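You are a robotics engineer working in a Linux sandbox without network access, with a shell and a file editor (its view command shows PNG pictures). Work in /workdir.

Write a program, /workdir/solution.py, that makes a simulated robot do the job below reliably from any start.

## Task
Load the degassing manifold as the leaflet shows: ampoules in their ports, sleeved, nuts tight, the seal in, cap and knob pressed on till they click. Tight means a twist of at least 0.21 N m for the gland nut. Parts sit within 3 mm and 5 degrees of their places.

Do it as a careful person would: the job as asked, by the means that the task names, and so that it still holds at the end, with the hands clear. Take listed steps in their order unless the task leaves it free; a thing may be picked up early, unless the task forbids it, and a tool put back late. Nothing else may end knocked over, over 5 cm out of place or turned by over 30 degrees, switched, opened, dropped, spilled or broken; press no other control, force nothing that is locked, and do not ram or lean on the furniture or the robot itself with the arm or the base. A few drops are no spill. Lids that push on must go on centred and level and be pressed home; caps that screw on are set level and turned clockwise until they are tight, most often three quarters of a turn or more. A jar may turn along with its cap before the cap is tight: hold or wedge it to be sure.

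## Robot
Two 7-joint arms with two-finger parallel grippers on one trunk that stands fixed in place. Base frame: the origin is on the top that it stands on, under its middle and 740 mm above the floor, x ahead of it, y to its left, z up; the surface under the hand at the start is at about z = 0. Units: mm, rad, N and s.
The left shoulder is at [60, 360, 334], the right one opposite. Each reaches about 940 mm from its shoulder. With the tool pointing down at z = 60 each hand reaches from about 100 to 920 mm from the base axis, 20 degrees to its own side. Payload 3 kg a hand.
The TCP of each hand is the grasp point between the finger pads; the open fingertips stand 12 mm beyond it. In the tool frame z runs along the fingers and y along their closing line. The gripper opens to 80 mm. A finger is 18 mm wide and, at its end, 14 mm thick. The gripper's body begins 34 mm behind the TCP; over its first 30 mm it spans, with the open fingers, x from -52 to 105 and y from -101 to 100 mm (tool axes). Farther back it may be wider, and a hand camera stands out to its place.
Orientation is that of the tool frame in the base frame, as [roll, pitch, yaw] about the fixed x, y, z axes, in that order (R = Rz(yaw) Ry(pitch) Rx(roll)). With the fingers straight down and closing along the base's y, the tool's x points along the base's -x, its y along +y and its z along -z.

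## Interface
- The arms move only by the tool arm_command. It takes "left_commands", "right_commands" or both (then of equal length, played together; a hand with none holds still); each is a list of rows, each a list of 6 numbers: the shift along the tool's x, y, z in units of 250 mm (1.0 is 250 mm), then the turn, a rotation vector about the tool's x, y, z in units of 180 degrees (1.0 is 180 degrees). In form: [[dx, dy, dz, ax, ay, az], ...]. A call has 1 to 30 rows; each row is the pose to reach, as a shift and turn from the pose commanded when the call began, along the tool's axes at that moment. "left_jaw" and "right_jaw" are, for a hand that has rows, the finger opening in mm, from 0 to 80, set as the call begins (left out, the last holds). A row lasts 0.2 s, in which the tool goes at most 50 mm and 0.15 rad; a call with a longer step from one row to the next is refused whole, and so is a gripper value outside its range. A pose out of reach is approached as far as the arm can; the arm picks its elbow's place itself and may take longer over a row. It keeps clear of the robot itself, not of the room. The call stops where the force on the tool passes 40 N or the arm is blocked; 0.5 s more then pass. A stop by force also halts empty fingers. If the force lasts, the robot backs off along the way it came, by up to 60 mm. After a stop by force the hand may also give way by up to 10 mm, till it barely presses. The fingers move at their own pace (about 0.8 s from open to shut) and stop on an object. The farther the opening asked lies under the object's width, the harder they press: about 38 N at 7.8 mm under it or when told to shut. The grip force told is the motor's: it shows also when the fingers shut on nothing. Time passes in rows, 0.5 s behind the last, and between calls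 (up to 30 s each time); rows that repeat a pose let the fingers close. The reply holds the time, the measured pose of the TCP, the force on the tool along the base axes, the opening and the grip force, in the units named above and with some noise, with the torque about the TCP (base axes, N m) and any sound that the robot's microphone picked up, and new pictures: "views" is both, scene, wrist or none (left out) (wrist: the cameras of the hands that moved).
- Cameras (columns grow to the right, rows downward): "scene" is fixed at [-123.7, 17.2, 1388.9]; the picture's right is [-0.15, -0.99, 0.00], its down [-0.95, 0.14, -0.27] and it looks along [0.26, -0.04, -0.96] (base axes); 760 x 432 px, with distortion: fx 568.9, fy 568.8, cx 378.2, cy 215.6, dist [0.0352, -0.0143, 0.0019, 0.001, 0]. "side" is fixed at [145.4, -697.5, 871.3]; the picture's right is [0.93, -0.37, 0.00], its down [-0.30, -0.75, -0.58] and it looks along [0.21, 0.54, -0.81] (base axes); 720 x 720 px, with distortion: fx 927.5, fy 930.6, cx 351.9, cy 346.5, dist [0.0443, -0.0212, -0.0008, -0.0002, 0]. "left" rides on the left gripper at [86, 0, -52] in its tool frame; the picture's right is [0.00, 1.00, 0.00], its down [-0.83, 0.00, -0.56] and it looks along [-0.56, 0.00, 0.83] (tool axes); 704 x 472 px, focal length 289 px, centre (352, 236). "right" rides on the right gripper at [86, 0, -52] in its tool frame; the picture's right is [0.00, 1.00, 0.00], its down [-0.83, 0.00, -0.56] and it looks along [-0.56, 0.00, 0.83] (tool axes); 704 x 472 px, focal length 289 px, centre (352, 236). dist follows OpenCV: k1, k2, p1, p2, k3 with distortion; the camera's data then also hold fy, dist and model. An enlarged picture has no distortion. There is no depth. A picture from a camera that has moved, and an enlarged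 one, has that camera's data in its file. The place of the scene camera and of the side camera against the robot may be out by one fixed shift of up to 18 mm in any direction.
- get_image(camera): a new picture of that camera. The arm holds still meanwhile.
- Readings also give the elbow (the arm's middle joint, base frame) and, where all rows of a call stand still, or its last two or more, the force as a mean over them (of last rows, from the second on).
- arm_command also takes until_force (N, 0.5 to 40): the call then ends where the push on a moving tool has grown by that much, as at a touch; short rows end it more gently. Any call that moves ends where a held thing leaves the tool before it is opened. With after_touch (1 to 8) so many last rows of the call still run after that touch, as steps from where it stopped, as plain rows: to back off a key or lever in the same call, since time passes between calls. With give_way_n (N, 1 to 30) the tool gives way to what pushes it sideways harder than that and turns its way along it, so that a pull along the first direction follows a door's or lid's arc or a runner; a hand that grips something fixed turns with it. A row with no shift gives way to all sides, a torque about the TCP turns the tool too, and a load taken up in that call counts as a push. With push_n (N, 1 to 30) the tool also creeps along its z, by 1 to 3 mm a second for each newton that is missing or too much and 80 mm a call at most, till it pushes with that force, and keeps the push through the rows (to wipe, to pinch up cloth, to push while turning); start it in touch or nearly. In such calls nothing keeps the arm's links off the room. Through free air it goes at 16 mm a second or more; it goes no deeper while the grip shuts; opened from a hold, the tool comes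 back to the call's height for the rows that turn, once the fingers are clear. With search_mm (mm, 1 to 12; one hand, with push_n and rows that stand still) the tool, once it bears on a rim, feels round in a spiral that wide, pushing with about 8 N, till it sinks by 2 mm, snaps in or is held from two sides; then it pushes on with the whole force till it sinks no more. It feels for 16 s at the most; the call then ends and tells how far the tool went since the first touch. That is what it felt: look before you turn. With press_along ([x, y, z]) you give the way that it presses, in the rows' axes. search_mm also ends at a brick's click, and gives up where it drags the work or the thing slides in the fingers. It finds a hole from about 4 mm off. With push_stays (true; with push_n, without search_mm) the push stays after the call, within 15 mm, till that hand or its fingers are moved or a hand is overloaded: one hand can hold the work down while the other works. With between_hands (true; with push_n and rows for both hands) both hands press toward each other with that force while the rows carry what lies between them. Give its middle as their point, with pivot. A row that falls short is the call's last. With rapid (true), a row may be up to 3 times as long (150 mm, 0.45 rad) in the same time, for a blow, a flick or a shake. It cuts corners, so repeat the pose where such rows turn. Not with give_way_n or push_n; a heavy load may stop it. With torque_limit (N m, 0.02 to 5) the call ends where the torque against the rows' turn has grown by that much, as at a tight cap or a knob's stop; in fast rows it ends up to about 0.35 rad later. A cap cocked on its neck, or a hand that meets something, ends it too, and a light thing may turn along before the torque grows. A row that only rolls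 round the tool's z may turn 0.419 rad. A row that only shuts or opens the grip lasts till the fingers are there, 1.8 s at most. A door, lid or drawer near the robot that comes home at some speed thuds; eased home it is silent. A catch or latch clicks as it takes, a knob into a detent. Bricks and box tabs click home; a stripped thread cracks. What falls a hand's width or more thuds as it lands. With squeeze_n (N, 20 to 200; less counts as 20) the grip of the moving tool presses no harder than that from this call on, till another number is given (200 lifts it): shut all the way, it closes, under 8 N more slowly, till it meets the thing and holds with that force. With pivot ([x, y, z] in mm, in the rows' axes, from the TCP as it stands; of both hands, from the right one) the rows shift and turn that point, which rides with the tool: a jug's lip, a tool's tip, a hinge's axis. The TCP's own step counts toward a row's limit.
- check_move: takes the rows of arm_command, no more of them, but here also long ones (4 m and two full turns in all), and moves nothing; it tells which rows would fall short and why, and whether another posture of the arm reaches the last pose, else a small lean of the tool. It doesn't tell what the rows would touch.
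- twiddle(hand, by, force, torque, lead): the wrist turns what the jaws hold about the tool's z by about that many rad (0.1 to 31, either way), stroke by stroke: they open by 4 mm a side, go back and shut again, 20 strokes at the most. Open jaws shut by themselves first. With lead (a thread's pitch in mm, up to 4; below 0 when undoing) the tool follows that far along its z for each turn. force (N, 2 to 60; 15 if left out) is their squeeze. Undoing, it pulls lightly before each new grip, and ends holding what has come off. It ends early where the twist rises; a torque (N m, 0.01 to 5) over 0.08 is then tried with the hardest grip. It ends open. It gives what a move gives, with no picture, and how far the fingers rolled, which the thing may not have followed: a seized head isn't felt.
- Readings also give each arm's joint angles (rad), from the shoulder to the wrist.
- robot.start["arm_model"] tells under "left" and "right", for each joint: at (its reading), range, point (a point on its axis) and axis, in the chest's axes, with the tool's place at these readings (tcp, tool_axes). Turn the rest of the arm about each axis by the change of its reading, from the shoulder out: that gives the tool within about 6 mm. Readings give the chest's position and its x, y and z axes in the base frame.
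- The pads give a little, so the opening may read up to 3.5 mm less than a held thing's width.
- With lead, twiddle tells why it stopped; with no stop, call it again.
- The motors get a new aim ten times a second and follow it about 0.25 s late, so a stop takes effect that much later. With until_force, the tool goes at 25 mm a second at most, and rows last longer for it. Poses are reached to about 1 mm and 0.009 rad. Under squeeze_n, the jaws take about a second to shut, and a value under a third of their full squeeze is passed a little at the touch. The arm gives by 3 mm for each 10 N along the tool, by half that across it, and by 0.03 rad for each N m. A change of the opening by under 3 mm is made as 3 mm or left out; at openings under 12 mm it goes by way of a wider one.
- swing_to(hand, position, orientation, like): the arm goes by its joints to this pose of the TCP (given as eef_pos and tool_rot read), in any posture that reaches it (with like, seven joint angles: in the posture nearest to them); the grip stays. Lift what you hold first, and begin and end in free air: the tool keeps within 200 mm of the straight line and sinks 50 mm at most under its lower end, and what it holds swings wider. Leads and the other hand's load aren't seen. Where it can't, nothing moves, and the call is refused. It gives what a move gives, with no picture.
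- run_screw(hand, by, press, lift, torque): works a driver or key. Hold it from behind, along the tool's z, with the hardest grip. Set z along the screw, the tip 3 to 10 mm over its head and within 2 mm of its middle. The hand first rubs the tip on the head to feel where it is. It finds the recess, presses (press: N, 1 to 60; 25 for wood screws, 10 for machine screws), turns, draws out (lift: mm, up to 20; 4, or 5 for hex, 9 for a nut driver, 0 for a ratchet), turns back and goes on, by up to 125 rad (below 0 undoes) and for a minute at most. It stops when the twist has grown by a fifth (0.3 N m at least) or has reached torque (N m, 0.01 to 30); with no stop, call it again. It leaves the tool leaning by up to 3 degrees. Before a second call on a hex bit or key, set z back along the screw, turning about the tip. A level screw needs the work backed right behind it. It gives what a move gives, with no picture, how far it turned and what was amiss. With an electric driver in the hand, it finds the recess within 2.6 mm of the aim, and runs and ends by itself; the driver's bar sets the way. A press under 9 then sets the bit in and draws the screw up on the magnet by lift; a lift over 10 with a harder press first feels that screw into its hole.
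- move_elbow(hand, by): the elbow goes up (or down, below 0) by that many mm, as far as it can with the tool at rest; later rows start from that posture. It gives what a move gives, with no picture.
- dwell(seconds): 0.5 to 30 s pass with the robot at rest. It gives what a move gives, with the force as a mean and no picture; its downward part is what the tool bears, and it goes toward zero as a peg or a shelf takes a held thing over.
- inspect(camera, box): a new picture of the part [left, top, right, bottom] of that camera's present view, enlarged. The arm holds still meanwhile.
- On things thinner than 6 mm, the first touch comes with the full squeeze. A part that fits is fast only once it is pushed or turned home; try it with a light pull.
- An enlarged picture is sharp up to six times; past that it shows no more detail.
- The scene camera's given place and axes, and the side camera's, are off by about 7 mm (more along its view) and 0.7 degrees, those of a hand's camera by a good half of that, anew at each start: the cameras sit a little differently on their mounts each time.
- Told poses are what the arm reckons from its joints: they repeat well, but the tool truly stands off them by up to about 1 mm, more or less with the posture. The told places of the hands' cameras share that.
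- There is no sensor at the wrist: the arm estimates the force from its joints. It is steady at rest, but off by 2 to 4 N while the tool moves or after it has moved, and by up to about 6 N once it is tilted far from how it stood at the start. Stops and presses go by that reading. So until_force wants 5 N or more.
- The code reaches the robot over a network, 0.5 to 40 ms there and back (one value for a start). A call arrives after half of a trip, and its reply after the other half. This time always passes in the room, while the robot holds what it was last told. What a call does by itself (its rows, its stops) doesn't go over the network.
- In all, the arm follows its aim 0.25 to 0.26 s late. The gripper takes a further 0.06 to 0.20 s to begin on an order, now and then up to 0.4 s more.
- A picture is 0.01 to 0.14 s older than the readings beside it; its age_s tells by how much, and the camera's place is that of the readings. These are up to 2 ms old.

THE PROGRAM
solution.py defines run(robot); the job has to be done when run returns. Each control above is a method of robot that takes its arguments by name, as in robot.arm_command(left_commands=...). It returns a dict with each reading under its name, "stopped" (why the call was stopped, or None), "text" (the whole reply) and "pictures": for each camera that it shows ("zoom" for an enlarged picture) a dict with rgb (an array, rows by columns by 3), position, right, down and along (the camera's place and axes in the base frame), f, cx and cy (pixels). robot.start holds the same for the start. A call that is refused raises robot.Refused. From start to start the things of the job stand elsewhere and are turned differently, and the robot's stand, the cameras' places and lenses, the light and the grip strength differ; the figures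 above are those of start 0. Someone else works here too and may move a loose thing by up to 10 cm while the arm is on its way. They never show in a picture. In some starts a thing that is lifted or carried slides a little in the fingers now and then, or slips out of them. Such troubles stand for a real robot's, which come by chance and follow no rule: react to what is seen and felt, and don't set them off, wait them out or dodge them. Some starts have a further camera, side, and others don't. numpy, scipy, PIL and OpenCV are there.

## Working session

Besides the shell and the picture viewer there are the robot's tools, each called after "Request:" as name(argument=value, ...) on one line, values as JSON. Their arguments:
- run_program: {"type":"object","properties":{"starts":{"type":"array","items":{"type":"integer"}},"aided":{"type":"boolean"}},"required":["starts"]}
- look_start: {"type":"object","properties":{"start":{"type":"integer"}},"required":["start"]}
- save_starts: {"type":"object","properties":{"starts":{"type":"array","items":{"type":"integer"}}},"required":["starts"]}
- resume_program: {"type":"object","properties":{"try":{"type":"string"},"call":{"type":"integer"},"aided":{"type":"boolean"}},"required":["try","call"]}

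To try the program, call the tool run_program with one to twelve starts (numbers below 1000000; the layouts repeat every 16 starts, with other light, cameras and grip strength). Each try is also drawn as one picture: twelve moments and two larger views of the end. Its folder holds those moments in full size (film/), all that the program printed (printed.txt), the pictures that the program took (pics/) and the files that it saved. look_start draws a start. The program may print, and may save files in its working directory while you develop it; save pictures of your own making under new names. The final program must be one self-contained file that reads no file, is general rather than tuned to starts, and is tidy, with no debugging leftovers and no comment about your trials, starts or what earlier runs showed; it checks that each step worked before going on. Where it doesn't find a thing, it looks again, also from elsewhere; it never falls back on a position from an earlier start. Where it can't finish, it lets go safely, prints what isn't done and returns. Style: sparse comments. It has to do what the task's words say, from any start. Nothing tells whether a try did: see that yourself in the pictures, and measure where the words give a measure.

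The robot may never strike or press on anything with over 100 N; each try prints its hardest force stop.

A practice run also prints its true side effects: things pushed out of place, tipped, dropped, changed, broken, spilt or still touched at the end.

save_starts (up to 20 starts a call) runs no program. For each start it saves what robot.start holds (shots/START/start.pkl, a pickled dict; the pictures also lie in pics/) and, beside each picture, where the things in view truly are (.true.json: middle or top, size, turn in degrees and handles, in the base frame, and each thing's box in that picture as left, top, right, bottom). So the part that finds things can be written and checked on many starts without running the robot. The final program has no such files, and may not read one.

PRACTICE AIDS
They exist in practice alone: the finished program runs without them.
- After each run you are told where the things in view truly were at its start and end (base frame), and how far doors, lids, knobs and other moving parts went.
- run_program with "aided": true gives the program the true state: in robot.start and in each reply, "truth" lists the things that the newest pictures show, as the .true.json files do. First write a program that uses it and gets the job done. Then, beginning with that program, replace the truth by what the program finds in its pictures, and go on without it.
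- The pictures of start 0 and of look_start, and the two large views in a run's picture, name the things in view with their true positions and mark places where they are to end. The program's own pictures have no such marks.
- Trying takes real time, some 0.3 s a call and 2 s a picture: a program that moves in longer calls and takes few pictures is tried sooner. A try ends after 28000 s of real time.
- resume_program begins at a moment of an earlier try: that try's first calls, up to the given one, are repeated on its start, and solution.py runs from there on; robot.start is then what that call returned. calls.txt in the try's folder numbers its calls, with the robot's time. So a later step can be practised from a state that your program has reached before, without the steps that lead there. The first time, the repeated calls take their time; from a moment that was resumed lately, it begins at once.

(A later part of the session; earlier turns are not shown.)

```bash
cd /workdir && cat src/f_job.py
```

```text
class Handling(Lookout):
    """Takes up loose parts, and brings those that are fallen or hard to reach within easy reach."""

    HOVER = 55
    LEANS, UTMOST_LEANS = np.array([0, 0.3, -0.3, -0.45, 0.6, 0.75, 0.85, 0.9]), (-0.56, 0.95)

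    def __init__(self, robot):
        super().__init__(robot)
        self.taken_from = None

    def pick_plans(self, arm, part, lean=0.0, unusual=False):
        """Plans to come down on a part. A leaning hand goes as low as it can, and may grip a little short."""
        yaws = part.heading + self.YAWS[::6] if part.lying else np.arange(48) * np.pi / 24 if lean else self.YAWS
        axes = tool_axes(np.tile(yaws, 2 if lean else 1), lean)
        if part.upright and not lean:
            grasp = np.tile(part.foot + KINDS[part.kind].grip * UP, (len(axes), 1))
        else:
            lowest = (hand_points(0) @ axes[0].T)[:, 2].min()
            short = np.where(np.arange(len(axes)) < len(yaws), 6, 6 + 2.5 / max(abs(np.sin(lean)), 0.3))[:, None]
            grasp = part.middle + max(1.5 - lowest - part.width(UP) / 2, 1) * UP - short * axes[:, :, 2] * [1, 1, 0]
        widths = np.round([part.width(closing) for closing in axes[:, :, 1]])
        for slack in (28 if lean > 0.86 else 16, 8):
            plans = [plan for width in set(widths) for plan in self.plans(
                arm, grasp[widths == width] + [[self.HOVER * UP], [0 * UP]], axes[widths == width], width + slack, [part.prism], unusual)]
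            if plans:
                break
        extra = lambda plan: 0.1 * np.linalg.norm((plan.position - part.middle)[:2]) + 1.5 * (slack == 8)
        return sorted((p._replace(cost=p.cost + extra(p)) for p in plans), key=lambda p: p.cost)

    def approach(self, plan, part):
        """Goes over the part and looks. Gives the part as it is seen, and the plan set right."""
        arm, self.lost_at = plan.arm, part.middle
        self.travel(plan)
        self.jaws(arm, plan.opening)
        view = self.look(arm)
        self.notice(view)
        there = [p for p in self.bench.named(part.kind, part.colour) if np.linalg.norm(p.middle - part.middle) < 10]
        seen = self.bench.locate(view, there[0], True) if there else None
        if not seen or np.linalg.norm(seen.middle - part.middle) > 10 or seen.axis @ part.axis < 0.9:
            self.fallen |= not part.upright
            raise Mishap(f"the {part.kind} has been moved")
        turn = spin(wrap(seen.heading - part.heading) * part.lying * UP)
        plan = plan._replace(position=seen.middle + turn @ (plan.position - part.middle), axes=turn @ plan.axes)
        others = [b for b in self.bench.things() if b != seen.prism]
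        path = plan.position - grid([0], [0], np.linspace(0, self.HOVER, 5))
        if self.planner.hand_room(path, plan.axes[None], hand_points(plan.opening), others, (0, -2)).min() < -2:
            raise Mishap(f"something is in the way of the {part.kind}")
        return plan, seen

    def lower(self, plan):
        low = plan.position - self.HOVER * UP
        self.slide(plan.arm, low + 34 * UP, plan.axes)
        self.slide(plan.arm, low, step=4, until_force=10)
        if plan.arm.pose[0][2] > low[2] + 2.5:
            self.shunned.append(plan.q)
            raise Mishap("the hand met something on its way down")

    def pick(self, plan, part):
        plan, part = self.approach(plan, part)
        arm = plan.arm
        self.lower(plan)
        if not self.grip(arm, part.width(plan.axes[:, 1]), KINDS[part.kind].squeeze):
            self.jaws(arm, plan.opening)
            raise Mishap(f"the {part.kind} was not in the fingers")
        held = part.moved(-arm.pose[0]).moved(0, arm.pose[1].T)
        arm.held, self.taken_from = held.moved(-held.middle * CLOSING), part.middle * [1, 1, 0]
        self.bench.loose.remove(part)
        self.slide(arm, plan.position, plan.axes, step=14)

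    def release_lean(self, axis, name):
        """The lean at which a part, with that axis in the hand, settles nearest to upright, and how near (-1 to 1)."""
        rises = axis[0] * np.sin(self.LEANS) - axis[2] * np.cos(self.LEANS)
        rises = rises if name in ONE_WAY_UP else abs(rises)
        settles = (rises > 0.8) | (abs(rises) < 0.25) | (rises < -0.97)
        best = np.where(settles, rises - 0.01 * abs(self.LEANS), -2).argmax()
        return self.LEANS[best], rises[best]

    def free_spots(self, part, arms):
        if part.kind == "ampoule":
            return [self.taken_from]
        spots = self.bench.place(0) + grid(np.arange(-200, 241, 20), np.arange(-440, 441, 20), [0])
        spots = spots[gap(self.bench.things(), spots[:, None] + 5 * UP, KINDS[part.kind].radius) > 39]
        strain = lambda arm: abs(np.linalg.norm(spots[:, :2] - arm.shoulder[:2], axis=1) - 480)
        return spots[np.argsort(strain(self.working) + np.min([strain(arm) for arm in arms], 0))][:60]

    def set_down(self, takers):
        """Puts the held part on a free spot where one of those arms can take it; an ampoule goes back into the rack."""
        arm = self.working
        part, opening = arm.held, arm.width + 16
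        axes = tool_axes(self.YAWS, self.release_lean(part.axis, part.kind)[0])
        leaning = part.moved(0, axes[0])
        height = max(leaning.width(UP) / 2 - leaning.middle[2], 0.5 - (hand_points(opening) @ axes[0].T)[:, 2].min())
        for spot in self.free_spots(part, takers):
            down = spot + height * UP - axes @ part.middle * [1, 1, 0]
            for plan in self.plans(arm, (down + self.HOVER * UP, down + 2 * UP), axes, opening)[:1]:
                there = part.moved(0, plan.axes).resting(spot)
                if there.lying or any(self.pick_plans(taker, there) for taker in takers):
                    return self.put(plan, there)
        raise Mishap("there is no free spot on the bench")

    def put(self, plan, there):
        arm = plan.arm
        self.travel(plan)
        self.settle(arm)
        self.notice(self.look(arm))
        if gap([p.prism for p in self.bench.loose], there.middle[None]) < 34:
            raise Mishap("the spot is not free")
        self.slide(arm, plan.position - (self.HOVER - 30) * UP)
        self.slide(arm, plan.position - (self.HOVER + 2) * UP, step=2, until_force=6)
        if plan.position[2] - arm.pose[0][2] < self.HOVER - 18:
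            raise Mishap("the part met something on its way down")
        self.jaws(arm, plan.opening)
        self.bench.loose.append(there)
        self.slide(arm, plan.position, plan.axes, step=14)

    def free(self, part):
        """Takes a fallen or ill-placed part in any way that serves, or else moves it or its neighbour aside."""
        def cost(plan, lean):
            rise = self.release_lean(part.axis @ plan.axes, part.kind)[1]
            return plan.cost + (lean in self.UTMOST_LEANS) + (2 * lean ** 2 if part.upright else -20 * rise)

        choices = []
        for lean in (*self.LEANS, *self.UTMOST_LEANS):
            for arm in self.arms:
                plans = self.pick_plans(arm, part, lean) or self.pick_plans(arm, part, lean, True)
                choices += [plan._replace(cost=cost(plan, lean)) for plan in plans]
            if part.upright and choices and min(plan.cost for plan in choices) < 2.5 + 2 * lean ** 2:
                break
        if choices:
            self.note("free", part, self.easiest(choices))
            return self.pick(self.easiest(choices), part)
        if not self.sweep(part):
            near = [p for p in self.bench.loose if p is not part and np.linalg.norm(p.middle - part.middle) < 75 and p.kind != "ampoule"]
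            plans = [(plan.cost, plan, p) for p in near for arm in self.arms for plan in self.pick_plans(arm, p)[:1]]
            if not plans:
                raise Mishap(f"the {part.kind} is out of reach")
            self.pick(*min(plans, key=lambda choice: choice[0])[1:])

    def sweep(self, part):
        """Draws a part out of a corner along the bench, with the pad of one finger. Tells whether there was a way to."""
        radius, length, points = KINDS[part.kind].radius, 65, hand_points(80)
        others = [b for b in self.bench.things() if b != part.prism]
        bases, spot = np.array([arm.shoulder * [1, 1, 0] for arm in self.arms]), self.bench.floor(part.middle)
        choices = []
        for lean, tilt, side in grid([-0.3, -0.15, 0], [0.2, 0.35], [-1, 1]):
            axes = tool_axes(np.arange(72) * np.pi / 36, lean) @ spin([side * -tilt, 0, 0])
            along = -side * level(axes[:, :, 1])
            pad = axes @ [-2, 40 * side, 12]
            low = spot - (radius + 5) * along - pad * [1, 1, 0] + (1.5 - (points @ axes[0].T)[:, 2].min()) * UP
            track = spot + np.linspace(0, length, 6)[:, None] * along[:, None]
            gain = np.linalg.norm(track[:, -1, None] - bases, axis=2).min(1) - np.linalg.norm(spot - bases, axis=1).min()
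            useful = (gain > 20) & (gap(others, track + 5 * UP, radius) > 6)
            if useful.any():
                axes, low, along = axes[useful], low[useful], along[useful]
                for arm in self.arms:
                    plans = self.plans(arm, (low + self.HOVER * UP, low, low + length * along), axes, 80, [part.prism], True)
                    choices += [(plan.cost + abs(lean) + tilt, plan, side) for plan in plans[:1]]
        if not choices:
            return False
        _, plan, side = min(choices, key=lambda choice: choice[0])
        self.note("sweep", part, plan, side)
        plan, part = self.approach(plan, part)
        arm, along = plan.arm, -side * level(plan.axes[:, 1])
        self.lower(plan)
        self.slide(arm, arm.aim[0] + length * along, step=5, until_force=12)
        self.bench.loose.remove(part)
        self.bench.loose.append(part.moved(((arm.pose[0] - plan.position) @ along - 5) * along))
        self.slide(arm, arm.aim[0] - 4 * along)
        self.to_height(arm, plan.position[2], rest=1)
        self.notice(self.look(arm))
        return True


class Job(Handling):
    """The steps of the leaflet."""

    def __init__(self, robot):
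        super().__init__(robot)
        self.to_do, self.misses = list(STEPS), 0

    def do(self):
        self.survey()
        self.persist(self.clear_corners, tries=8)
        while self.to_do:
            self.shunned, self.misses = [], 0
            self.persist(self.load, *self.to_do[0], tries=12)
            del self.to_do[0]

    def withdraw(self, attempt):
        if self.working and self.working.held:
            self.set_down(self.arms)
        self.park()

    def clear_corners(self, attempt):
        """Brings out the parts that no upright hand could take once the ampoules stand in the manifold."""
        for _ in range(15):
            if self.working and self.working.held:
                self.set_down(self.arms)
            self.search()
            self.bench.fitted = [Part("ampoule", None, self.bench.place(along, 38), UP) for along in PORTS]
            stuck = [p for p in self.bench.loose if p.kind != "ampoule" and not any(self.pick_plans(arm, p) for arm in self.arms)]
            self.bench.fitted = []
            if not stuck or attempt == 7:
                return
            self.free(max(stuck, key=lambda p: min(np.linalg.norm(p.foot - arm.shoulder) for arm in self.arms)))

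    def load(self, name, colour, along, attempt):
        first_time = not self.bench.fitted_at(along, name)
        if first_time:
            self.fetch(name, colour, along)
            self.insert(along)
        if name == "nut":
            self.tighten(along, first_time)
        if first_time or name == "nut":
            self.let_go(name)
        if name in ("cap", "knob") and not self.clicked:
            self.press_home(name, along)
        self.verify(name, along)

    def place_plans(self, arms, name, along):
        kind = KINDS[name]
        path = [self.bench.place(along, z + kind.grip) for z in (kind.entry + 26, kind.seat)]
        for unusual in (False, True):
            plans = [plan for arm in arms for plan in
                     self.plans(arm, path, tool_axes(self.YAWS), 2 * kind.radius + 10, self.bench.at(along), unusual)[:1]]
            if plans:
                return plans
        self.shunned = []
        raise Mishap("its place is out of reach")

    def fetch(self, name, colour, along):
        """Gets a part upright into a hand that reaches its place, after setting it right if need be."""
        placers = {plan.arm: plan.cost for plan in self.place_plans(self.arms, name, along)}
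        for _ in range(7):
            held = self.working and self.working.held
            if held:
                well_held = held.axis[2] < -0.99 and self.misses < 4
                if (held.kind, held.colour) == (name, colour) and self.working in placers and well_held:
                    return
                self.set_down(placers)
            self.misses = 0
            self.search()
            parts = sorted(self.bench.named(name, colour), key=lambda part: -part.axis[2])
            choices = [(plan._replace(cost=plan.cost + cost), part) for part in parts if part.upright
                       for arm, cost in placers.items() for plan in self.pick_plans(arm, part)[:1]]
            if choices:
                best = self.easiest([plan for plan, _ in choices])
                self.pick(*next(choice for choice in choices if choice[0] is best))
            else:
                self.free(parts[0])
        raise Mishap(f"the {name} could not be taken")

    def go_over(self, arms, name, along):
        """Brings a hand over a place and looks at that and at what it holds. Gives the place as it is seen."""
        self.travel(self.easiest(self.place_plans(arms, name, along)))
        arm, kind = self.working, KINDS[name]
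        self.settle(arm)
        region = [ring(kind.radius + 8, z) + arm.aim[0] for z in (kind.height - kind.grip + 6, -kind.grip - 8)]
        view = self.look(arm, np.vstack(region + [ring(26, 45) + self.bench.place(along)]))
        if arm.held:
            arm.held = seen_in_hand(view, arm.held)
        return self.bench.find_place(view, along, [arm.held.moved(*view.tool).hull()] if arm.held else [])

    def insert(self, along):
        arm, self.clicked = self.working, False
        kind = KINDS[arm.held.kind]
        self.misses += 1
        target = self.go_over([arm], arm.held.kind, along)
        over_foot, posture = -arm.aim[1] @ arm.held.foot, arm.q
        foot = lambda: arm.pose[0][2] - over_foot[2]
        self.slide(arm, target * [1, 1, 0] + (kind.entry + 4) * UP + over_foot, step=12, rest=1)
        self.note("aim", arm.held, target - self.bench.place(along), arm.pose[0] - arm.aim[0])
        self.to_height(arm, max(kind.entry - 5, kind.seat) + over_foot[2], step=1.5, until_force=7)
        if foot() > kind.entry - 2 and self.misses > 1:
            self.play(arm, np.zeros((3, 6)), arm.aim, push_n=8, search_mm=3)
        if foot() < kind.entry - 2:
            if foot() > kind.seat + 8:
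                self.to_height(arm, kind.seat + 5 + over_foot[2], step=4, until_force=8)
            self.to_height(arm, kind.seat - 1 - 0.3 * kind.push + over_foot[2], step=1.5, until_force=kind.push)
        self.note("seated", arm.pose[0] - over_foot - target * [1, 1, 0], arm.force, self.clicked)
        if foot() > kind.seat + 2:
            self.shunned.append(posture)
            raise Mishap(f"the {arm.held.kind} did not go home")
        home = NUT_HOME if arm.held.kind == "nut" else kind.seat
        self.bench.fitted.append(replace(arm.held, foot=self.bench.place(along, home), axis=UP))

    def tighten(self, along, in_hand):
        """Turns the nut clockwise, stroke by stroke, until the twist has stopped two strokes in a row."""
        width, height = 2 * KINDS["nut"].radius, 71.5
        if not in_hand:
            target = self.go_over(self.arms, "nut", along)
            self.jaws(self.working, width + 10)
            self.slide(self.working, target * [1, 1, 0] + 115 * UP)
            self.to_height(self.working, height, step=4, until_force=10)
        arm, free_run, stops = self.working, 15.0 * in_hand, 0
        arm.held = None
        try:
            for stroke in range(30):
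                if (stroke or not in_hand) and not self.grip(arm, width, 30 if free_run > 1 else 45):
                    raise Mishap("the nut was lost")
                on = self.roll_range(arm, width + 8, self.bench.at(along))[1]
                if free_run > 1:
                    self.roll(arm, min(on, free_run))
                    free_run -= on
                else:
                    stops = stops + 1 if self.roll(arm, min(on, 4.4), step=0.15, torque_limit=0.3) else 0
                    self.note("stroke", round(on, 2), stops, arm.force, arm.pose[0])
                if stops == 2:
                    return
                self.jaws(arm, width + 8)
                if arm.aim[0][2] > height + 2:
                    self.to_height(arm, height, step=4, until_force=10)
                back, on = self.roll_range(arm, width + 8, self.bench.at(along))
                if on < (1.2 if stops else 3):
                    self.roll(arm, max(back, -1.5) if stops else back)
            raise Mishap("the nut does not come tight")
        except Mishap:
            self.let_go("nut")
            raise

    def let_go(self, name):
        kind = KINDS[name]
        self.jaws(self.working, 2 * kind.radius + 10)
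        self.to_height(self.working, max(kind.entry, kind.seat + kind.height) + 35, rest=1)

    def press_home(self, name, along):
        """Presses a cap or knob down with the shut fingers."""
        target, kind = self.go_over(self.arms, name, along), KINDS[name]
        arm, touch = self.working, kind.seat + kind.height + 12
        self.slide(arm, target * [1, 1, 0] + (touch + 20) * UP)
        self.jaws(arm, 0, squeeze_n=20)
        self.to_height(arm, touch - 12, step=1.2, until_force=32)
        self.note("thumb", arm.pose[0][2] - touch, arm.force, self.clicked)
        self.to_height(arm, touch + 20, step=8)
        self.let_go(name)
        if not self.clicked:
            self.verify(name, along)
            raise Mishap(f"the {name} does not click")

    def verify(self, name, along):
        """Sees that the part sits in its place. If it does not, it counts as loose again."""
        part, spot = self.bench.fitted_at(along, name), self.bench.place(along)
        ampoule = [spot + np.vstack([ring(6, 68), ring(6, 102)])] if name in ("sleeve", "nut") else []
        for again in (False, True):
            if again:
                self.shunned.append(self.working.q)
                self.go_over(self.arms, name, along)
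            view = self.look(self.working, spot + np.vstack([ring(28, 40), ring(28, 105)]))
            view.hide(ampoule)
            self.note("verify", match(view, [part], (-2, 2), (-2, 2), (-2, 4))[1])
            if match(view, [part], (-2, 2), (-2, 2), (-2, 4))[1] > 0.1:
                return
        self.bench.fitted.remove(part)
        self.lost_at, self.fallen = spot, True
        stuck, score = match(view, [part], (-2, 2), (-2, 2), (4, 45))
        if score > self.bench.FAIR_MATCH:
            self.bench.loose.append(stuck)
        raise Mishap(f"the {name} is not in its place")


def run(robot):
    job = Job(robot)
    try:
        job.do()
    except (Mishap, robot.Refused) as problem:
        print(f"Not done: {', '.join(f'{colour} {name}' for name, colour, _ in job.to_do)} ({problem})")
    try:
        job.persist(job.withdraw)
    except Mishap as problem:
        print(f"The hands are not parked ({problem})")
```

```bash
cd /workdir && cat src/c_wpart.py src/d_bench.py
```

```text
@dataclass(eq=False, frozen=True)
class Part:
    """A round part; its axis runs from its foot to its top."""
    kind: str
    colour: str
    foot: np.ndarray
    axis: np.ndarray

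    @property
    def middle(self):
        return self.foot + KINDS[self.kind].height / 2 * self.axis

    @property
    def focus(self):
        """The middle of what shows of it."""
        return self.foot + np.mean(PROFILES[self.kind], 0)[1] * self.axis

    @property
    def upright(self):
        return self.axis[2] > 0.7

    @property
    def lying(self):
        return abs(self.axis[2]) <= 0.7

    @property
    def heading(self):
        return np.arctan2(self.axis[1], self.axis[0])

    @property
    def prism(self):
        kind, (x, y, z) = KINDS[self.kind], self.middle
        if self.lying:
            return Prism(x, y, z + kind.radius, 0, kind.height / 2, kind.radius, self.heading)
        return Prism(x, y, z + kind.height / 2, kind.radius)

    @property
    def axes(self):
        across = unit(np.cross(self.axis, np.eye(3)[abs(self.axis).argmin()]))
        return np.c_[across, np.cross(self.axis, across), self.axis]

    def moved(self, shift, axes=np.eye(3)):
        return replace(self, foot=axes @ self.foot + shift, axis=axes @ self.axis)

    def turned(self, rotvec):
        """The same part, turned about its middle."""
        return self.moved(-self.middle).moved(self.middle, spin(rotvec))

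    def width(self, direction):
        kind, along = KINDS[self.kind], min(1, abs(self.axis @ direction))
        return kind.height * along + 2 * kind.radius * np.sqrt(1 - along ** 2)

    def resting(self, spot):
        """The same part as it comes to rest with its middle over the spot."""
        part = replace(self, axis=level(self.axis) if self.lying else UP * (1 if self.upright or self.kind not in ONE_WAY_UP else -1))
        return part.moved(spot + part.width(UP) / 2 * UP - part.middle)

    def hull(self):
        profile = [(6, 0), (6, 64)] if self.kind == "ampoule" else PROFILES[self.kind]
        return np.vstack([ring(radius, z, count=12) for radius, z in profile]) @ self.axes.T + self.foot

    def outline(self, eye):
        """The edges that show from eye, spots on the part's faces, and the share of the view that each spot stands for."""
        axes, out = self.axes, ring(1, 0, count=40)
        eye = (eye - self.foot) @ axes
        profile = np.array(PROFILES[self.kind], float)
        steps = np.diff(profile, axis=0)
        facing = steps[:, 1:] * (out @ eye - profile[1:, :1]) - steps[:, :1] * (eye[2] - profile[1:, 1:])
        shows, (dr, dz) = np.pad(facing > 0, ((1, 1), (0, 0))), np.pad(unit(steps), ((1, 1), (0, 0))).T
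        bends = dr[:-1] * dz[1:] - dz[:-1] * dr[1:]
        edges = [rim(radius, z, count=40)[(before ^ after) & (bend >= 0) | before & after & (abs(bend) > 0.9)]
                 for (radius, z), before, after, bend in zip(profile, shows, shows[1:], bends) if radius]
        bearing, distance = np.arctan2(eye[1], eye[0]), np.hypot(*eye[:2])
        for low, high in zip(profile, profile[1:]):
            if high[1] - low[1] > 5 and distance > low[0]:
                for angle in bearing + np.arccos(low[0] / distance) * np.array([-1, 1]):
                    lift = np.array([[np.cos(angle), np.sin(angle), 0], UP])
                    edges.append(line(low @ lift, high @ lift, 2))
        middles = (profile[1:] + profile[:-1]) / 2
        spots = np.vstack([ring(radius, z, count=40) for radius, z in middles])
        shares = (np.maximum(facing, 0) * middles[:, :1]).ravel()
        return moved(np.vstack(edges), axes, self.foot), spots[shares > 0] @ axes.T + self.foot, shares[shares > 0] / shares.sum()


def match(view, guesses, *spans):
    """Tries each guess at a part, shifted within the spans (x, y, z; from, to). Gives the best fit and its score."""
    def best(part, spans, step):
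        shifts = grid(*[np.arange(np.ceil(low / step), np.floor(high / step) + 1) * step for low, high in spans])
        edges, spots, shares = part.outline(view.position)
        pixels = view.project(spots + shifts[:, None])
        seen = view.read(view.clear, pixels) * shares
        tint = np.maximum(view.read(view.colour(part.colour), pixels), 0.45 * view.read(view.glare, pixels))
        tint = (tint * seen).sum(1) / np.maximum(seen.sum(1), 0.5)
        scores = view.support(edges, shifts).sum(1) / (len(edges) / 2 + 50) + np.interp(tint, [0, 0.4, 1], [-0.9, 0, 0.2])
        return part.moved(shifts[scores.argmax()]), scores.max()

    step = min(1.5, 2.5 / view.scale(guesses[0].middle))
    rough = sorted((best(part, spans, step) for part in guesses), key=lambda fit: -fit[1])
    near = [(-step, step) if low < high else (0, 0) for low, high in spans]
    return max((best(part, near, step / 3) for part, _ in rough[:5]), key=lambda fit: fit[1])


def fit_pose(views, edges, pivot, leeway, reaches, colour=None):
    """The shift, and the turn about the upright through pivot, that put edges where the views show them."""
    def model(view, values):
        change = values * leeway
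        return moved(edges[view] - np.r_[pivot, 0, 0, 0], spin(change[3] * UP), pivot + change[:3])

    values, share = fit_edges(views, model, np.zeros(4), np.zeros(4), np.ones(4), reaches, colour)
    return values[:3] * leeway[:3], values[3] * leeway[3], share


def adjust(view, part, leeway):
    edges = view.unhidden(part.outline(view.position)[0])
    shift, turn, _ = fit_pose([view], {view: edges}, part.middle, np.array(leeway), (2, 1, 0.7))
    return part.turned(turn * UP).moved(shift)


def seen_in_hand(view, held):
    """How a part sits in the fingers, in which it may have slid."""
    tcp, axes = view.tool
    part = held.moved(tcp, axes)
    across = [part.moved(shift * axes[:, 0]) for shift in np.arange(-4, 4.1, 0.5)]
    seen, score = match(view, across[::2], (0, 0), (0, 0), (-17, 13))
    slid = abs(seen.foot[2] - part.foot[2]) > 2.5
    if not slid:
        seen = match(view, across, (0, 0), (0, 0), (0, 0))[0]
    if score < 0.2:
        raise Mishap(f"the {held.kind} sits askew in the fingers")
    return adjust(view, seen, (2, 2, 1.5 if slid else 0.5, 0)).moved(-tcp).moved(0, axes.T)


class Bench:
    """What is known of the things on the bench, and how it is found in pictures."""

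    HOLES = grid([0], [-63, -21, 21, 63], [0])
    LEAFLET_FACE = np.array([[1, 0, 0], [0, 1, 0], [0.51, 0, 1]])
    FAIR_MATCH = 0.45

    def __init__(self):
        self.manifold = self.rack = self.leaflet = None
        self.loose, self.fitted = [], []

    def place(self, along, z=0.0):
        return placed([0, along, z], self.manifold)

    def floor(self, point):
        """The spot under a point that a part would rest on: on the bench, or on the manifold's plate."""
        x, y, _ = (point - self.place(0)) @ spin(self.manifold[2] * UP)
        return np.r_[point[:2], 10 if abs(x) < 50 and abs(y) < 200 else 0]

    def named(self, name, colour):
        return [p for p in self.loose if (p.kind, p.colour) == (name, colour)]

    def fitted_at(self, along, name):
        return next((p for p in self.fitted if p.kind == name and np.linalg.norm((p.foot - self.place(along))[:2]) < 9), None)

    def missing(self):
        known = [(p.kind, p.colour) for p in self.loose + self.fitted]
        wanted = [(name, colour) for name, colour, _ in STEPS]
        return [sort for sort in dict.fromkeys(wanted) if known.count(sort) < wanted.count(sort)]

    def on_manifold(self):
        return [Part(name, None, self.place(along), UP) for along, name in FITTINGS.items()] + self.fitted

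    def at(self, along):
        """The solids that stand at one place of the manifold."""
        x, y, _ = self.place(along)
        top, radius = {GAUGE: (58, 15), VENT: (66, 12)}.get(along, (54, 11))
        return [Prism(x, y, top, radius)] + [p.prism for p in self.fitted if np.hypot(*(p.foot[:2] - [x, y])) < 20]

    def things(self):
        if self.manifold is None:
            return [Prism(650, 0, 330, 0, 400, 900)]
        x, y, yaw = self.manifold
        things = [Prism(x, y, 10, 0, 50, 200, yaw), Prism(x, y, 38, 0, 20, 180, yaw),
                  Prism(*self.rack[:2], 26, 0, 19, 90, self.rack[2]), Prism(*self.rack[:2], 7, 0, 13, 114, self.rack[2]),
                  Prism(*placed([96, 0, 0], self.leaflet)[:2], 275, 0, 106, 220, self.leaflet[2], 0.5)]
        # The room beside and behind the work is not looked at, so the arms stay out of it.
        things += [Prism(x + 500, y + side * 720, 420, 0, 400, 200) for side in (-1, 1)]
        things += [Prism(0, side * (max(side * y + 720, 520) + 200), 2000, 0, 2000, 200) for side in (-1, 1)]
        things += [Prism(x + 580, y, 2000, 0, 200, 2000)]
        return things + [b for along in FITTINGS for b in self.at(along)] + [p.prism for p in self.loose]

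    def find_fixtures(self, views):
        """Finds the manifold, the rack and the leaflet roughly, and tells whether all three were there."""
        border = lambda *size: frame(*size, step=20)[:, :3]
        face = lambda ys, zs: grid([0], ys, zs) @ self.LEAFLET_FACE
        yaws, ys, zs = np.linspace(-0.6, 0.6, 13), np.linspace(-200, 200, 11), np.linspace(20, 180, 5)
        plate = [("blue", border(43, 193, 10), 1), ("blue", border(58, 208, 0), -1), ("white", border(12, 170, 38), 0.5)]
        manifold, plate_fit = find_pattern(views, plate, np.arange(150, 600, 12), np.arange(-400, 401, 12), yaws)
        x, y, yaw = manifold
        beside = np.vstack([grid([-26, 26], np.linspace(-80, 80, 9), [12]), grid([-10, 0, 10], [-120, 120], [0])])
        rack = [("white", border(14, 85, 25), 1), ("white", beside, -1), ("blue", border(30, 100, 10), -1)]
        rack, rack_fit = find_pattern(views, rack, x + np.arange(-200, 250, 8), y + np.arange(-200, 201, 8), yaw + yaws[3:-3])
        leaflet = [("white", np.vstack([face(ys, [8]), face([-204, 204], zs)]), 1),
                   ("white", np.vstack([face(ys, [0]) - [10, 0, 0], face([-220, 220], zs)]), -1)]
        leaflet, leaflet_fit = find_pattern(views, leaflet, x + np.arange(80, 350, 8), y + np.arange(-200, 201, 8), yaws[3:-3])
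        if min(plate_fit / 2, rack_fit, leaflet_fit) > 0.3:
            self.manifold, self.rack, self.leaflet = manifold, rack, leaflet
        return self.manifold is not None

    def refine_fixtures(self, views):
        def refine(pose, edges, solid):
            pivot, shown = pose * [1, 1, 0], {}
            for view in views:
                shown[view] = found = view.unhidden(moved(edges, spin(pose[2] * UP), pivot))
                if solid:
                    found[:, 2] *= (np.cross(found[:, 3:], UP) * (view.position - found[:, :3])).sum(1) < 0
            shift, turn, _ = fit_pose(views, shown, pivot, np.array([10, 10, 0, 0.05]), (14, 8, 4, 3), "white")
            return pose + np.r_[shift[:2], turn]

        half_rack = np.vstack([line([18, -89, 25], [18, 89, 25]), line([12, 113, 3], [-12, 113, 3], 1)])
        self.rack = refine(self.rack, np.vstack([half_rack, moved(half_rack, spin(np.pi * UP), 0)]), True)
        corners = np.array([[0, 210, 200], [0, 210, 0], [0, -210, 0], [0, -210, 200]]) @ self.LEAFLET_FACE
        self.leaflet = refine(self.leaflet, np.vstack([line(a, b) for a, b in zip(corners, corners[1:])]), False)

    def manifold_edges(self, view, hiding=()):
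        """The edges of the manifold and its load that show in a view."""
        parts, hiding, edges = self.on_manifold(), list(hiding), []
        for part in sorted(parts, key=lambda p: np.linalg.norm(p.focus - view.position)):
            capped = any(p.kind in ("nut", "cap") and p is not part and np.linalg.norm((p.foot - part.foot)[:2]) < 9 for p in parts)
            if part.kind != "ampoule" and not capped:
                edges.append(view.unhidden(part.outline(view.position)[0], hiding))
            hiding.append(part.hull())
        for half_x, half_y, top in ((20, 180, 38), (50, 200, 10)):
            edges.append(view.unhidden(moved(frame(half_x, half_y, top), spin(self.manifold[2] * UP), self.place(0)), hiding))
            hiding.append(placed(grid([-half_x, half_x], [-half_y, half_y], [10, top]), self.manifold))
        return np.vstack(edges)

    def fit_mount(self, views):
        """How a camera sits on its hand, from views of the manifold taken round the tool's axis. Sets the manifold right."""
        def model(view, values):
            view.correct(values[:6])
            return moved(edges[view], spin(values[8] * UP), np.r_[values[6:8], 0])

        prior = values = np.r_[np.zeros(6), self.manifold]
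        leeway = np.array([4, 4, 4, 0.006, 0.006, 0.006, 10, 10, 0.05])
        for top, reaches, colour in ((11, (25, 15, 8, 5), "blue"), (39, (4, 3, 2), None), (99, (1.5, 1, 1), None)):
            back = spin(-self.manifold[2] * UP)
            edges = {view: moved(self.manifold_edges(view), back, -back @ self.place(0)) for view in views}
            edges = {view: found[found[:, 2] < top] for view, found in edges.items()}
            values, share = fit_edges(views, model, values, prior, leeway, reaches, colour)
            self.manifold = values[6:]
        if not share > 0.5:
            self.manifold = prior[6:]
            raise Mishap("the manifold is not seen clearly")
        return values[:6]

    def find_place(self, view, along, hiding):
        """Where a place of the manifold is, as this view and the arm's readings have it."""
        edges = self.manifold_edges(view, hiding)
        shifts = grid(np.arange(-3, 3.1, 0.5), np.arange(-3, 3.1, 0.5), [0])
        rough = shifts[(view.support(edges, shifts).sum(1) - 0.3 * (shifts ** 2).sum(1)).argmax()]
        pivot = self.place(along) + rough
        edges = {view: edges + np.r_[rough, 0, 0, 0]}
        shift, _, share = fit_pose([view], edges, pivot, np.array([1.5, 1.5, 0.4, 0.01]), (1.5, 1, 0.7))
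        if not share > 0.35:
            raise Mishap("its place is not seen clearly")
        return pivot + shift

    def recognise(self, view, guesses, span):
        """Notes down the part, if one of the guesses fits the view within span of where it is."""
        part, score = match(view, guesses, (-span, span), (-span, span), (0, 0))
        if score < self.FAIR_MATCH or view.read(view.clear, view.project(part.hull())).mean() < 0.7:
            return None
        if part.lying:
            part = match(view, [part.turned(turn * UP) for turn in np.linspace(-0.2, 0.2, 7)], (-2, 2), (-2, 2), (0, 0))[0]
        part = adjust(view, part, (3, 3, 0, 0.1 * part.lying))
        self.loose = [p for p in self.loose if np.linalg.norm(p.middle - part.middle) > 17] + [part]
        return part

    def locate(self, view, part, either_way=False):
        """Looks for a known part where it was. Forgets it if it is not there."""
        self.loose.remove(part)
        flipped = replace(part, foot=2 * part.middle - part.foot, axis=-part.axis)
        return self.recognise(view, [part, flipped] if either_way and part.kind in ONE_WAY_UP else [part], 10)

    def guesses(self, spot, fallen):
        """The ways in which a part may stand over a spot, or one of the fallen sorts may have landed there."""
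        parts = [Part(name, kind.colour, spot, UP) for name, kind in KINDS.items() if kind.colour]
        parts += [Part(name, colour, spot, -UP) for name, colour in fallen if name in ONE_WAY_UP]
        parts += [Part(name, colour, spot, axis) for name, colour in fallen if name not in ("ampoule", "seal") for axis in ring(1, 0, count=24)]
        floors = {self.floor(spot + step)[2] if fallen else 0 for step in ring(15, 0, count=4)}
        parts = [part.resting(np.r_[spot[:2], z]) for part in parts for z in floors]
        return [part.moved((spot - part.focus) * [1, 1, 0]) for part in parts]

    def find_parts(self, view, hiding, thorough=False):
        """Brings the loose parts up to date from a view. A thorough look also finds those that have fallen."""
        box = lambda pose, half_x, half_y, top: placed(grid([-half_x, half_x], [-half_y, half_y], [0, top]), pose)
        leaflet = placed(grid([0, 190], [-210, 210], [0, 265]) @ self.LEAFLET_FACE, self.leaflet)
        hiding = [*hiding, leaflet, box(self.manifold, 20, 180, 38), box(self.rack, 18, 89, 25), box(self.rack, 12, 113, 5)]
        hiding += [part.hull() for part in self.on_manifold()]
        hidden = view.cover(hiding, 2)
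        for part in list(self.loose):
            spot = part.middle * [1, 1, 0]
            if part in self.loose and view.shows_well(part.hull()).all() and not view.read(hidden, view.project(spot)):
                self.locate(view, part)
        for hole in placed(self.HOLES, self.rack):
            colours = [colour for name, colour in self.missing() if name == "ampoule"]
            if colours and view.shows_well(hole + 45 * UP) and gap([p.prism for p in self.loose], hole[None]) > 3:
                self.recognise(view, [Part("ampoule", colour, hole, UP) for colour in LEAFLET_COLOURS], 7)
        if not thorough:
            hiding.append(box(self.manifold, 50, 200, 10))
        for seed in self.busy_spots(view, hiding):
            fallen = self.missing() if thorough else []
            rough, score = match(view, self.guesses(seed, fallen), (-16, 16), (-16, 16), (0, 0))
            if score > 0:
                self.recognise(view, self.guesses(rough.focus, fallen), 10)

    def busy_spots(self, view, hiding):
        """Spots of the bench, one after the other, where the view has edges that nothing known accounts for."""
        xs, ys = np.arange(-30, self.leaflet[0] + 160, 3), self.manifold[1] + np.arange(-560, 561, 3)
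        spots = grid(xs, ys, [12])
        pixels, weight = view.project(spots), view.shows_well(spots) * view.scale(spots)
        edges = cv2.GaussianBlur(ramp(view.edge_maps().max(0), 0.5, 1), (0, 0), 1.5) * (1 - view.cover(hiding, 3))
        for _ in range(60):
            unknown = edges * (1 - view.cover([p.hull() for p in self.loose], 5))
            busy = cv2.GaussianBlur((view.read(unknown, pixels) * weight).reshape(len(xs), -1), (0, 0), 3.5)
            if busy.max() < 0.07:
                return
            spot = spots[busy.argmax()]
            weight = weight * (np.linalg.norm(spots - spot, axis=1) > 18)
            yield spot
```

```bash
cd /workdir && cat src/c_view.py; cat dev/log.py dev/build.sh dev/resume.py
```

```text
# Hue and its spread in degrees, and the least saturation.
HUES = {"blue": (215, 22, 0.3), "green": (140, 35, 0.25), "yellow": (47, 14, 0.3), "brass": (46, 18, 0.2),
        "orange": (19, 13, 0.35), "red": (355, 16, 0.35), "brown": (5, 24, 0.16)}


def ramp(value, low, high):
    return np.clip((value - low) / (high - low), 0, 1)


def colour_cast(picture):
    """The colour that white things have in a picture of the whole bench."""
    pixels = np.reshape(picture["rgb"], (-1, 3)).astype(float)
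    pixels = pixels[pixels.max(1) < 250]
    white = np.median(pixels[pixels.min(1) > np.percentile(pixels.min(1), 85)], axis=0)
    return white / white.mean()


class View:
    """A hand camera's picture, and where it was taken from."""

    def __init__(self, picture, arm):
        raw = np.asarray(picture["rgb"], np.float32)
        self.rgb = cv2.GaussianBlur(np.float32(np.minimum(raw / arm.cast, 255 / arm.cast.max())), (0, 0), 0.7)
        self.glare = np.float32(raw.min(2) > 222)
        self.f, self.centre = picture["f"], np.array([picture["cx"], picture["cy"]]) - 0.5
        self.arm, self.tool, self.opening = arm, arm.pose, arm.width
        self.correct(arm.mount)
        self.clear = cv2.erode(1 - self.cover(self.fingers(), 1), np.ones((5, 5)), borderValue=0)
        self.maps = {}

    def correct(self, mount):
        """Takes in the camera's error on its mount: a shift and a turn."""
        tcp, axes = self.tool
        self.position = tcp + axes @ (CAMERA_PLACE + mount[:3])
        self.axes = spin(mount[3:]) @ CAMERA_AXES @ axes.T

    def depth(self, points):
        return (points - self.position) @ self.axes[2]

    def scale(self, points):
        """Pixels to a millimetre."""
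        return self.f / np.maximum(self.depth(points), 30)

    def shows_well(self, points):
        steepness = unit(self.position - points)[..., 2]
        return (self.scale(points) * steepness > 0.55) & (steepness > 0.45) & (self.read(self.clear, self.project(points)) > 0.9)

    def project(self, points):
        local = (points - self.position) @ self.axes.T
        return self.f * local[..., :2] / np.maximum(local[..., 2:], 1) + self.centre

    def read(self, image, pixels):
        """The image's values between its pixels; zero outside."""
        flat = np.clip(pixels.reshape(-1, 2), -9, 9999).astype(np.float32)
        padded = np.resize(flat, (len(flat) // 1000 + 1, 1000, 2))
        values = cv2.remap(image, padded, None, cv2.INTER_LINEAR).reshape(-1, *image.shape[2:])
        return values[:len(flat)].reshape(pixels.shape[:-1] + image.shape[2:])

    def colour(self, name):
        """How much each pixel looks that colour, from 0 to 1."""
        if name not in self.maps:
            hue, saturation, value = cv2.split(cv2.cvtColor(self.rgb, cv2.COLOR_RGB2HSV))
            saturation = saturation * value / (value + 15)
            if name == "white":
                self.maps[name] = ramp(value / np.percentile(value, 97), 0.4, 0.6) * ramp(saturation, 0.35, 0.25)
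            else:
                middle, spread, least = HUES[name]
                off = abs((hue - middle + 180) % 360 - 180)
                self.maps[name] = ramp(off, spread + 4, spread - 4) * ramp(saturation, least - 0.05, least + 0.1)
        return np.float32(self.maps[name])

    def cover(self, solids, margin=0):
        """The part of the picture that convex solids, given by their corners, take up."""
        mask = np.zeros(self.rgb.shape[:2], np.uint8)
        for corners in solids:
            depth = self.depth(corners)
            ahead, behind = corners[depth > 20], corners[depth <= 20]
            share = (20 - self.depth(behind)) / (self.depth(ahead)[:, None] - self.depth(behind))
            cut = behind + share[..., None] * (ahead[:, None] - behind)
            if len(ahead):
                pixels = self.project(np.vstack([ahead, cut.reshape(-1, 3)]))
                cv2.fillConvexPoly(mask, cv2.convexHull(np.int32(np.round(pixels))), 1)
        return cv2.dilate(mask, np.ones((2 * margin + 1,) * 2)).astype(np.float32)

    def fingers(self):
        half, (tcp, axes) = self.opening / 2, self.tool
        tip = grid([-9.5, 9.5], [half - 1, half + 15], [13, -10])
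        root = np.vstack([tip[1::2], grid([-13, 13], [half + 8, half + 34], [-36])])
        solids = [part * [1, side, 1] for part in (tip, root) for side in (-1, 1)] + [grid([-28, 28], [-104, 104], [-33, -40])]
        return [corners @ axes.T + tcp for corners in solids]

    def hide(self, solids):
        self.clear = self.clear * (1 - self.cover(solids, 2))

    def unhidden(self, edges, solids=()):
        return edges[self.read(self.clear * (1 - self.cover(solids, 2)), self.project(edges[:, :3])) > 0.9]

    def across(self, edges):
        """Where edge points lie in the picture, and the direction across each edge there."""
        pixels = self.project(edges[..., :3])
        along = unit(self.project(edges[..., :3] + 0.05 * edges[..., 3:]) - pixels + 1e-9)
        return pixels, along[..., ::-1] * [-1, 1]

    def slopes(self, colour):
        if ("slopes", colour) not in self.maps:
            tone = cv2.GaussianBlur(4 * self.colour(colour), (0, 0), 1) if colour else np.sqrt(self.rgb + 10)
            self.maps["slopes", colour] = [np.atleast_3d(cv2.Sobel(tone, -1, k, 1 - k, scale=1 / 8)) for k in (1, 0)]
        return self.maps["slopes", colour]

    def contrast(self, pixels, normals, colour=None):
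        """How sharply the picture changes along the normals, beyond what it changes across them.

        With a colour, only edges count that lead out of that colour."""
        dx, dy = (self.read(slope, pixels) for slope in self.slopes(colour))
        nx, ny = normals[..., :1], normals[..., 1:]
        along = -(dx * nx + dy * ny)[..., 0] if colour else np.linalg.norm(dx * nx + dy * ny, axis=-1)
        return np.maximum(along - np.linalg.norm(dx * ny - dy * nx, axis=-1), 0)

    def edge_maps(self):
        """For each of eight directions, how clear an edge across it lies at or beside each pixel."""
        if "edges" not in self.maps:
            dx, dy = self.slopes(None)
            xx, xy, yy = (dx * dx).sum(2), (dx * dy).sum(2), (dy * dy).sum(2)
            directions = np.float32(ring(1, 0, count=16)[:8])
            along = [abs(xx * c * c + 2 * xy * c * s + yy * s * s) ** 0.5 for c, s, _ in directions]
            self.maps["edges"] = np.zeros((8, *xx.shape), np.float32)
            for k, (c, s, _) in enumerate(directions):
                beside = [cv2.warpAffine(along[k], np.c_[np.eye(2), [side * c, side * s]], xx.shape[::-1]) for side in (-1, 1)]
                ridge = ramp(along[k] - along[k - 4], 0.15, 0.6) * (along[k] >= np.maximum(*beside))
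                self.maps["edges"][k] = cv2.dilate(ridge, None)
        return self.maps["edges"]

    def support(self, edges, shifts):
        """For the edges shifted by each of the shifts: whether each point is on an edge (1), off (-1) or hidden (0)."""
        maps, normals = self.edge_maps(), self.across(edges)[1]
        direction = np.round(np.arctan2(normals[:, 1], normals[:, 0]) * 8 / np.pi).astype(int) % 8
        x, y = np.clip(np.round(self.project(edges[:, :3] + shifts[:, None])), 0, np.array(maps.shape[:0:-1]) - 1).astype(int).T
        return ((2 * maps[direction[:, None], y, x] - 1) * self.clear[y, x]).T

    def nearest_edges(self, edges, reach, colour):
        """For each edge point, the clearest edge within reach (mm) of it: its pixel, normal and weight."""
        pixels, normals = self.across(edges)
        steps = np.linspace(-1, 1, 41)
        offsets = np.maximum(reach * self.scale(edges[:, :3]), 2)[:, None] * steps
        profile = self.contrast(pixels[:, None] + offsets[..., None] * normals[:, None], normals[:, None], colour)
        peak = (profile[:, 1:-1] >= profile[:, :-2]) & (profile[:, 1:-1] > profile[:, 2:])
        merit = peak * np.sqrt(profile[:, 1:-1]) * (1 - 0.6 * steps[1:-1] ** 2)
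        best = merit.argmax(1) + 1
        near = np.exp(-((offsets - np.take_along_axis(offsets, best[:, None], 1)) / 0.8) ** 2) * profile ** 2 + 1e-12
        offset = (near * offsets).sum(1) / near.sum(1)
        return pixels + offset[:, None] * normals, normals, ramp(merit.max(1), 0.25, 0.8)


def fit_edges(views, model, values, prior, leeway, reaches, colour=None):
    """Adjusts values, which lie within about leeway of prior, until the edges model(view, values) are on edges in the views.

    Gives the values and the share of the edges that was found."""
    values = np.array(values, float)
    for reach in reaches:
        found = [view.nearest_edges(model(view, values), reach, colour) for view in views]
        seen = np.concatenate([weight for _, _, weight in found])

        def misses(values):
            points = ((view, model(view, values)[:, :3]) for view in views)
            return np.concatenate([((view.project(p) - pixels) * normals).sum(1) * view.depth(p) / view.f
                                   for (view, p), (pixels, normals, _) in zip(points, found)])

        slopes = np.transpose([misses(values + 0.01 * step) - misses(values) for step in np.diag(leeway)]) / 0.01
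        miss, change, noise = misses(values), np.zeros(len(values)), 0.3 * reach
        for _ in range(6):
            weight = seen / (noise ** 2 + (miss + slopes @ change) ** 2) / 10
            change = -np.linalg.solve(slopes.T * weight @ slopes + np.eye(len(values)),
                                      slopes.T @ (weight * miss) + (values - prior) / leeway)
        values = values + change * leeway
    return values, np.mean(seen * (abs(misses(values)) < 0.6))


def line(a, b, step=4):
    """Points along a straight edge, each with its direction."""
    a, b = np.array(a, float), np.array(b, float)
    points = np.linspace(a, b, int(np.linalg.norm(b - a) / step) + 3)[1:-1]
    return np.c_[points, np.broadcast_to(unit(b - a), points.shape)]


def rim(radius, z, y=0.0, count=36):
    return np.c_[ring(radius, z, y, count), np.cross(UP, ring(1, 0, 0, count))]


def frame(half_x, half_y, z, step=4):
    corners = np.array([[-1, -1, 1], [1, -1, 1], [1, 1, 1], [-1, 1, 1], [-1, -1, 1]]) * [half_x, half_y, z]
    return np.vstack([line(a, b, step) for a, b in zip(corners, corners[1:])])


def moved(edges, axes, shift):
    return np.concatenate([edges[..., :3] @ axes.T + shift, edges[..., 3:] @ axes.T], -1)


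def find_pattern(views, pattern, xs, ys, yaws):
    """The pose on the bench at which points lie best on (or, with a weight below 0, off) their colours, and how well."""
    images = {(view, colour): np.dstack([view.colour(colour) * view.clear, view.clear])
              for view in views for colour, _, _ in pattern}

    def fit(poses):
        turns, total = spin(np.outer(poses[:, 2], UP)).transpose(0, 2, 1), 0
        for colour, points, weight in pattern:
            points = points @ turns + (poses * [1, 1, 0])[:, None]
            on, seen = sum(view.read(images[view, colour], view.project(points)) for view in views).mean(1).T
            total = total + weight * (on + 0.25 * (weight < 0)) / (seen + 0.25)
        return total

    poses = grid(xs, ys, yaws)
    for step in (5, 2):
        poses = poses[fit(poses).argmax()] + grid(*[np.arange(-3, 4) * step] * 3) * [1, 1, 0.006]
    scores = fit(poses)
    return poses[scores.argmax()], scores.max()



import pickle, time, traceback, sys
OUT = open('out.txt', 'w'); LOG = []
np.set_printoptions(precision=2, suppress=True, linewidth=200)
class Spy:
    def __init__(s, robot): s.r = robot; s.start = robot.start; s.Refused = robot.Refused; s.n = 0; s.t = 0; s.last = None
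    def __getattr__(s, name):
        def f(**k):
            s.n += 1
            try: r = getattr(s.r, name)(**k)
            except s.Refused as e:
                print(s.n, 'REFUSED', name, {a: np.round(b, 2) for a, b in k.items() if a in ('position', 'like')}, e, file=OUT, flush=True); raise
            s.t = r.get('time', s.t); s.last = r
            extra = [l for l in r['text'].split('\n') if l and not l.startswith(('left_', 'right_', 'left joints', 'right joints', 'chest', 'time'))]
            extra = [l[:70] for l in extra if 'by as much as was asked' not in l and 'by the amount asked' not in l]
            if name not in ('get_image', 'inspect') and extra: print(s.n, s.t, name, extra, file=OUT, flush=True)
            return r
        return f
Part.__repr__ = lambda p: f'<{p.colour} {p.kind} {np.round(p.foot, 1)} {np.round(p.axis, 2)}>'
Arm.__repr__ = lambda a: a.side
Plan.__repr__ = lambda p: f'<{p.arm} cost {p.cost:.1f} at {np.round(p.position)} z {p.axes[:, 2]} y {p.axes[:, 1]} open {p.opening}>'
Rig.note = lambda s, *a: print(s.robot.n, s.robot.t, *a, file=OUT, flush=True)
def hook(cls, name, before=None, after=None):
    old = getattr(cls, name)
    def new(s, *a, **k):
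        if before: before(s, *a, **k)
        r = old(s, *a, **k)
        if after: after(s, r, *a, **k)
        return r
    new.__name__ = name; setattr(cls, name, new)
def logged(s, r, arm, points=None):
    pic = dict(list(s.robot.last['pictures'].values())[0]); pic['rgb'] = cv2.imencode('.png', np.asarray(pic['rgb']))[1]; b = s.bench
    t = lambda p: p and (p.kind, p.colour, p.foot, p.axis)
    LOG.append(dict(n=s.robot.n, by=sys._getframe(2).f_code.co_name, pic=pic, side=arm.side, pose=arm.pose, q=arm.q, width=arm.width, truth=s.robot.last.get('truth'), cast=arm.cast, mount=arm.mount,
                    held=t(arm.held), step=s.to_do[:1], fix=(b.manifold, b.rack, b.leaflet), loose=[t(p) for p in b.loose], fitted=[t(p) for p in b.fitted]))
hook(Rig, 'look', after=logged)
hook(Job, 'load', lambda s, *a: s.note('== load', *a, 'cpu', round(time.process_time(), 1)))
hook(Rig, 'swing', after=lambda s, r, arm, q: s.note('  swing', r, arm.side, np.round(arm.aim[0]), q))
hook(Lookout, 'survey', after=lambda s, r: s.note('survey', s.bench.manifold, s.bench.rack, s.bench.leaflet, [a.mount for a in s.arms], *s.bench.loose, 'missing', s.bench.missing(), sep='\n') if 0 else s.note('survey', s.bench.manifold, s.bench.rack, s.bench.leaflet, [a.mount for a in s.arms], s.bench.loose, 'missing', s.bench.missing()))
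hook(Lookout, 'gaze', lambda s, *a: s.note('gaze', *a, s.bench.missing()))
hook(Lookout, 'confirm_fallen', lambda s: s.note('  fallen', [p for p in s.bench.loose if not p.upright], 'missing', s.bench.missing()))
hook(Handling, 'approach', after=lambda s, r, plan, part: s.note('approach', part, r[1], r[0]))
hook(Handling, 'put', after=lambda s, r, plan, there: s.note('put', there, plan))
hook(Handling, 'pick', after=lambda s, r, plan, part: s.note('picked', plan.arm.held, plan.arm.width))
plain_run = run
def run(robot):
    try: plain_run(Spy(robot)); print('END', file=OUT, flush=True)
    except Exception as e:
        print('FAILED', traceback.format_exc(), file=OUT, flush=True); print('FAILED', repr(e))
    pickle.dump(LOG, open('log.pkl', 'wb'))
#!/bin/bash
cd /workdir; cat src/[a-z]_*.py > solution.py; [ -n "$1" ] && cat dev/$1.py >> solution.py; python3 -m py_compile solution.py; wc -l solution.py
"""usage: resume.py RUN CALL body.py  -> solution.py that continues from that call with the bench as last logged; body uses `job`."""
import sys,pickle,glob,base64,numpy as np
run,call,body=sys.argv[1],int(sys.argv[2]),open(sys.argv[3]).read()
L=pickle.load(open(f'/workdir/runs/{run}/log.pkl','rb')); e=next((e for e in L if e['n']>call),L[-1])
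st=pickle.load(open(f"/workdir/shots/{int(run.split('start')[1])%16}/start.pkl",'rb'))
last={x['side']:x for x in L if x['n']<=e['n']}
state=dict(model=st['arm_model'],fix=e['fix'],loose=e['loose'],fitted=e['fitted'],arms={s:(x['mount'],x['cast']) for s,x in last.items()},step=e['step'],
           f={s:next(x['pic']['f'] for x in L if x['side']==s and x['by']=='calibrate') for s in last})
src=''.join(open(f).read() for f in sorted(glob.glob('/workdir/src/[a-z]_*.py')))+open('/workdir/dev/log.py').read()
src+=f'''
import base64
S=pickle.loads(base64.b64decode({base64.b64encode(pickle.dumps(state))!r}))
def run(robot):
    robot=Spy(robot); robot.start=dict(robot.start,arm_model=S['model'],pictures={{s:dict(rgb=np.zeros((472,704,3)),f=f) for s,f in S['f'].items()}})
    job=Job(robot); b=job.bench; b.manifold,b.rack,b.leaflet=S['fix']; b.loose=[Part(*p) for p in S['loose']]; b.fitted=[Part(*p) for p in S['fitted']]
    for a in job.arms:
        a.mount,a.cast=S['arms'][a.side]
        if np.linalg.norm(a.pose[0]-a.parking.position)>30: job.working=a
    if S['step']: job.to_do=list(STEPS[STEPS.index(S['step'][0]):])
    try: body(job,robot)
    except Exception: print(traceback.format_exc()[-900:])
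    pickle.dump(LOG,open('log.pkl','wb'))
def body(job,robot):
    b=job.bench; left,right=job.arms
'''+''.join('    '+l+'\n' for l in body.split('\n'))
open('/workdir/solution.py','w').write(src)
```

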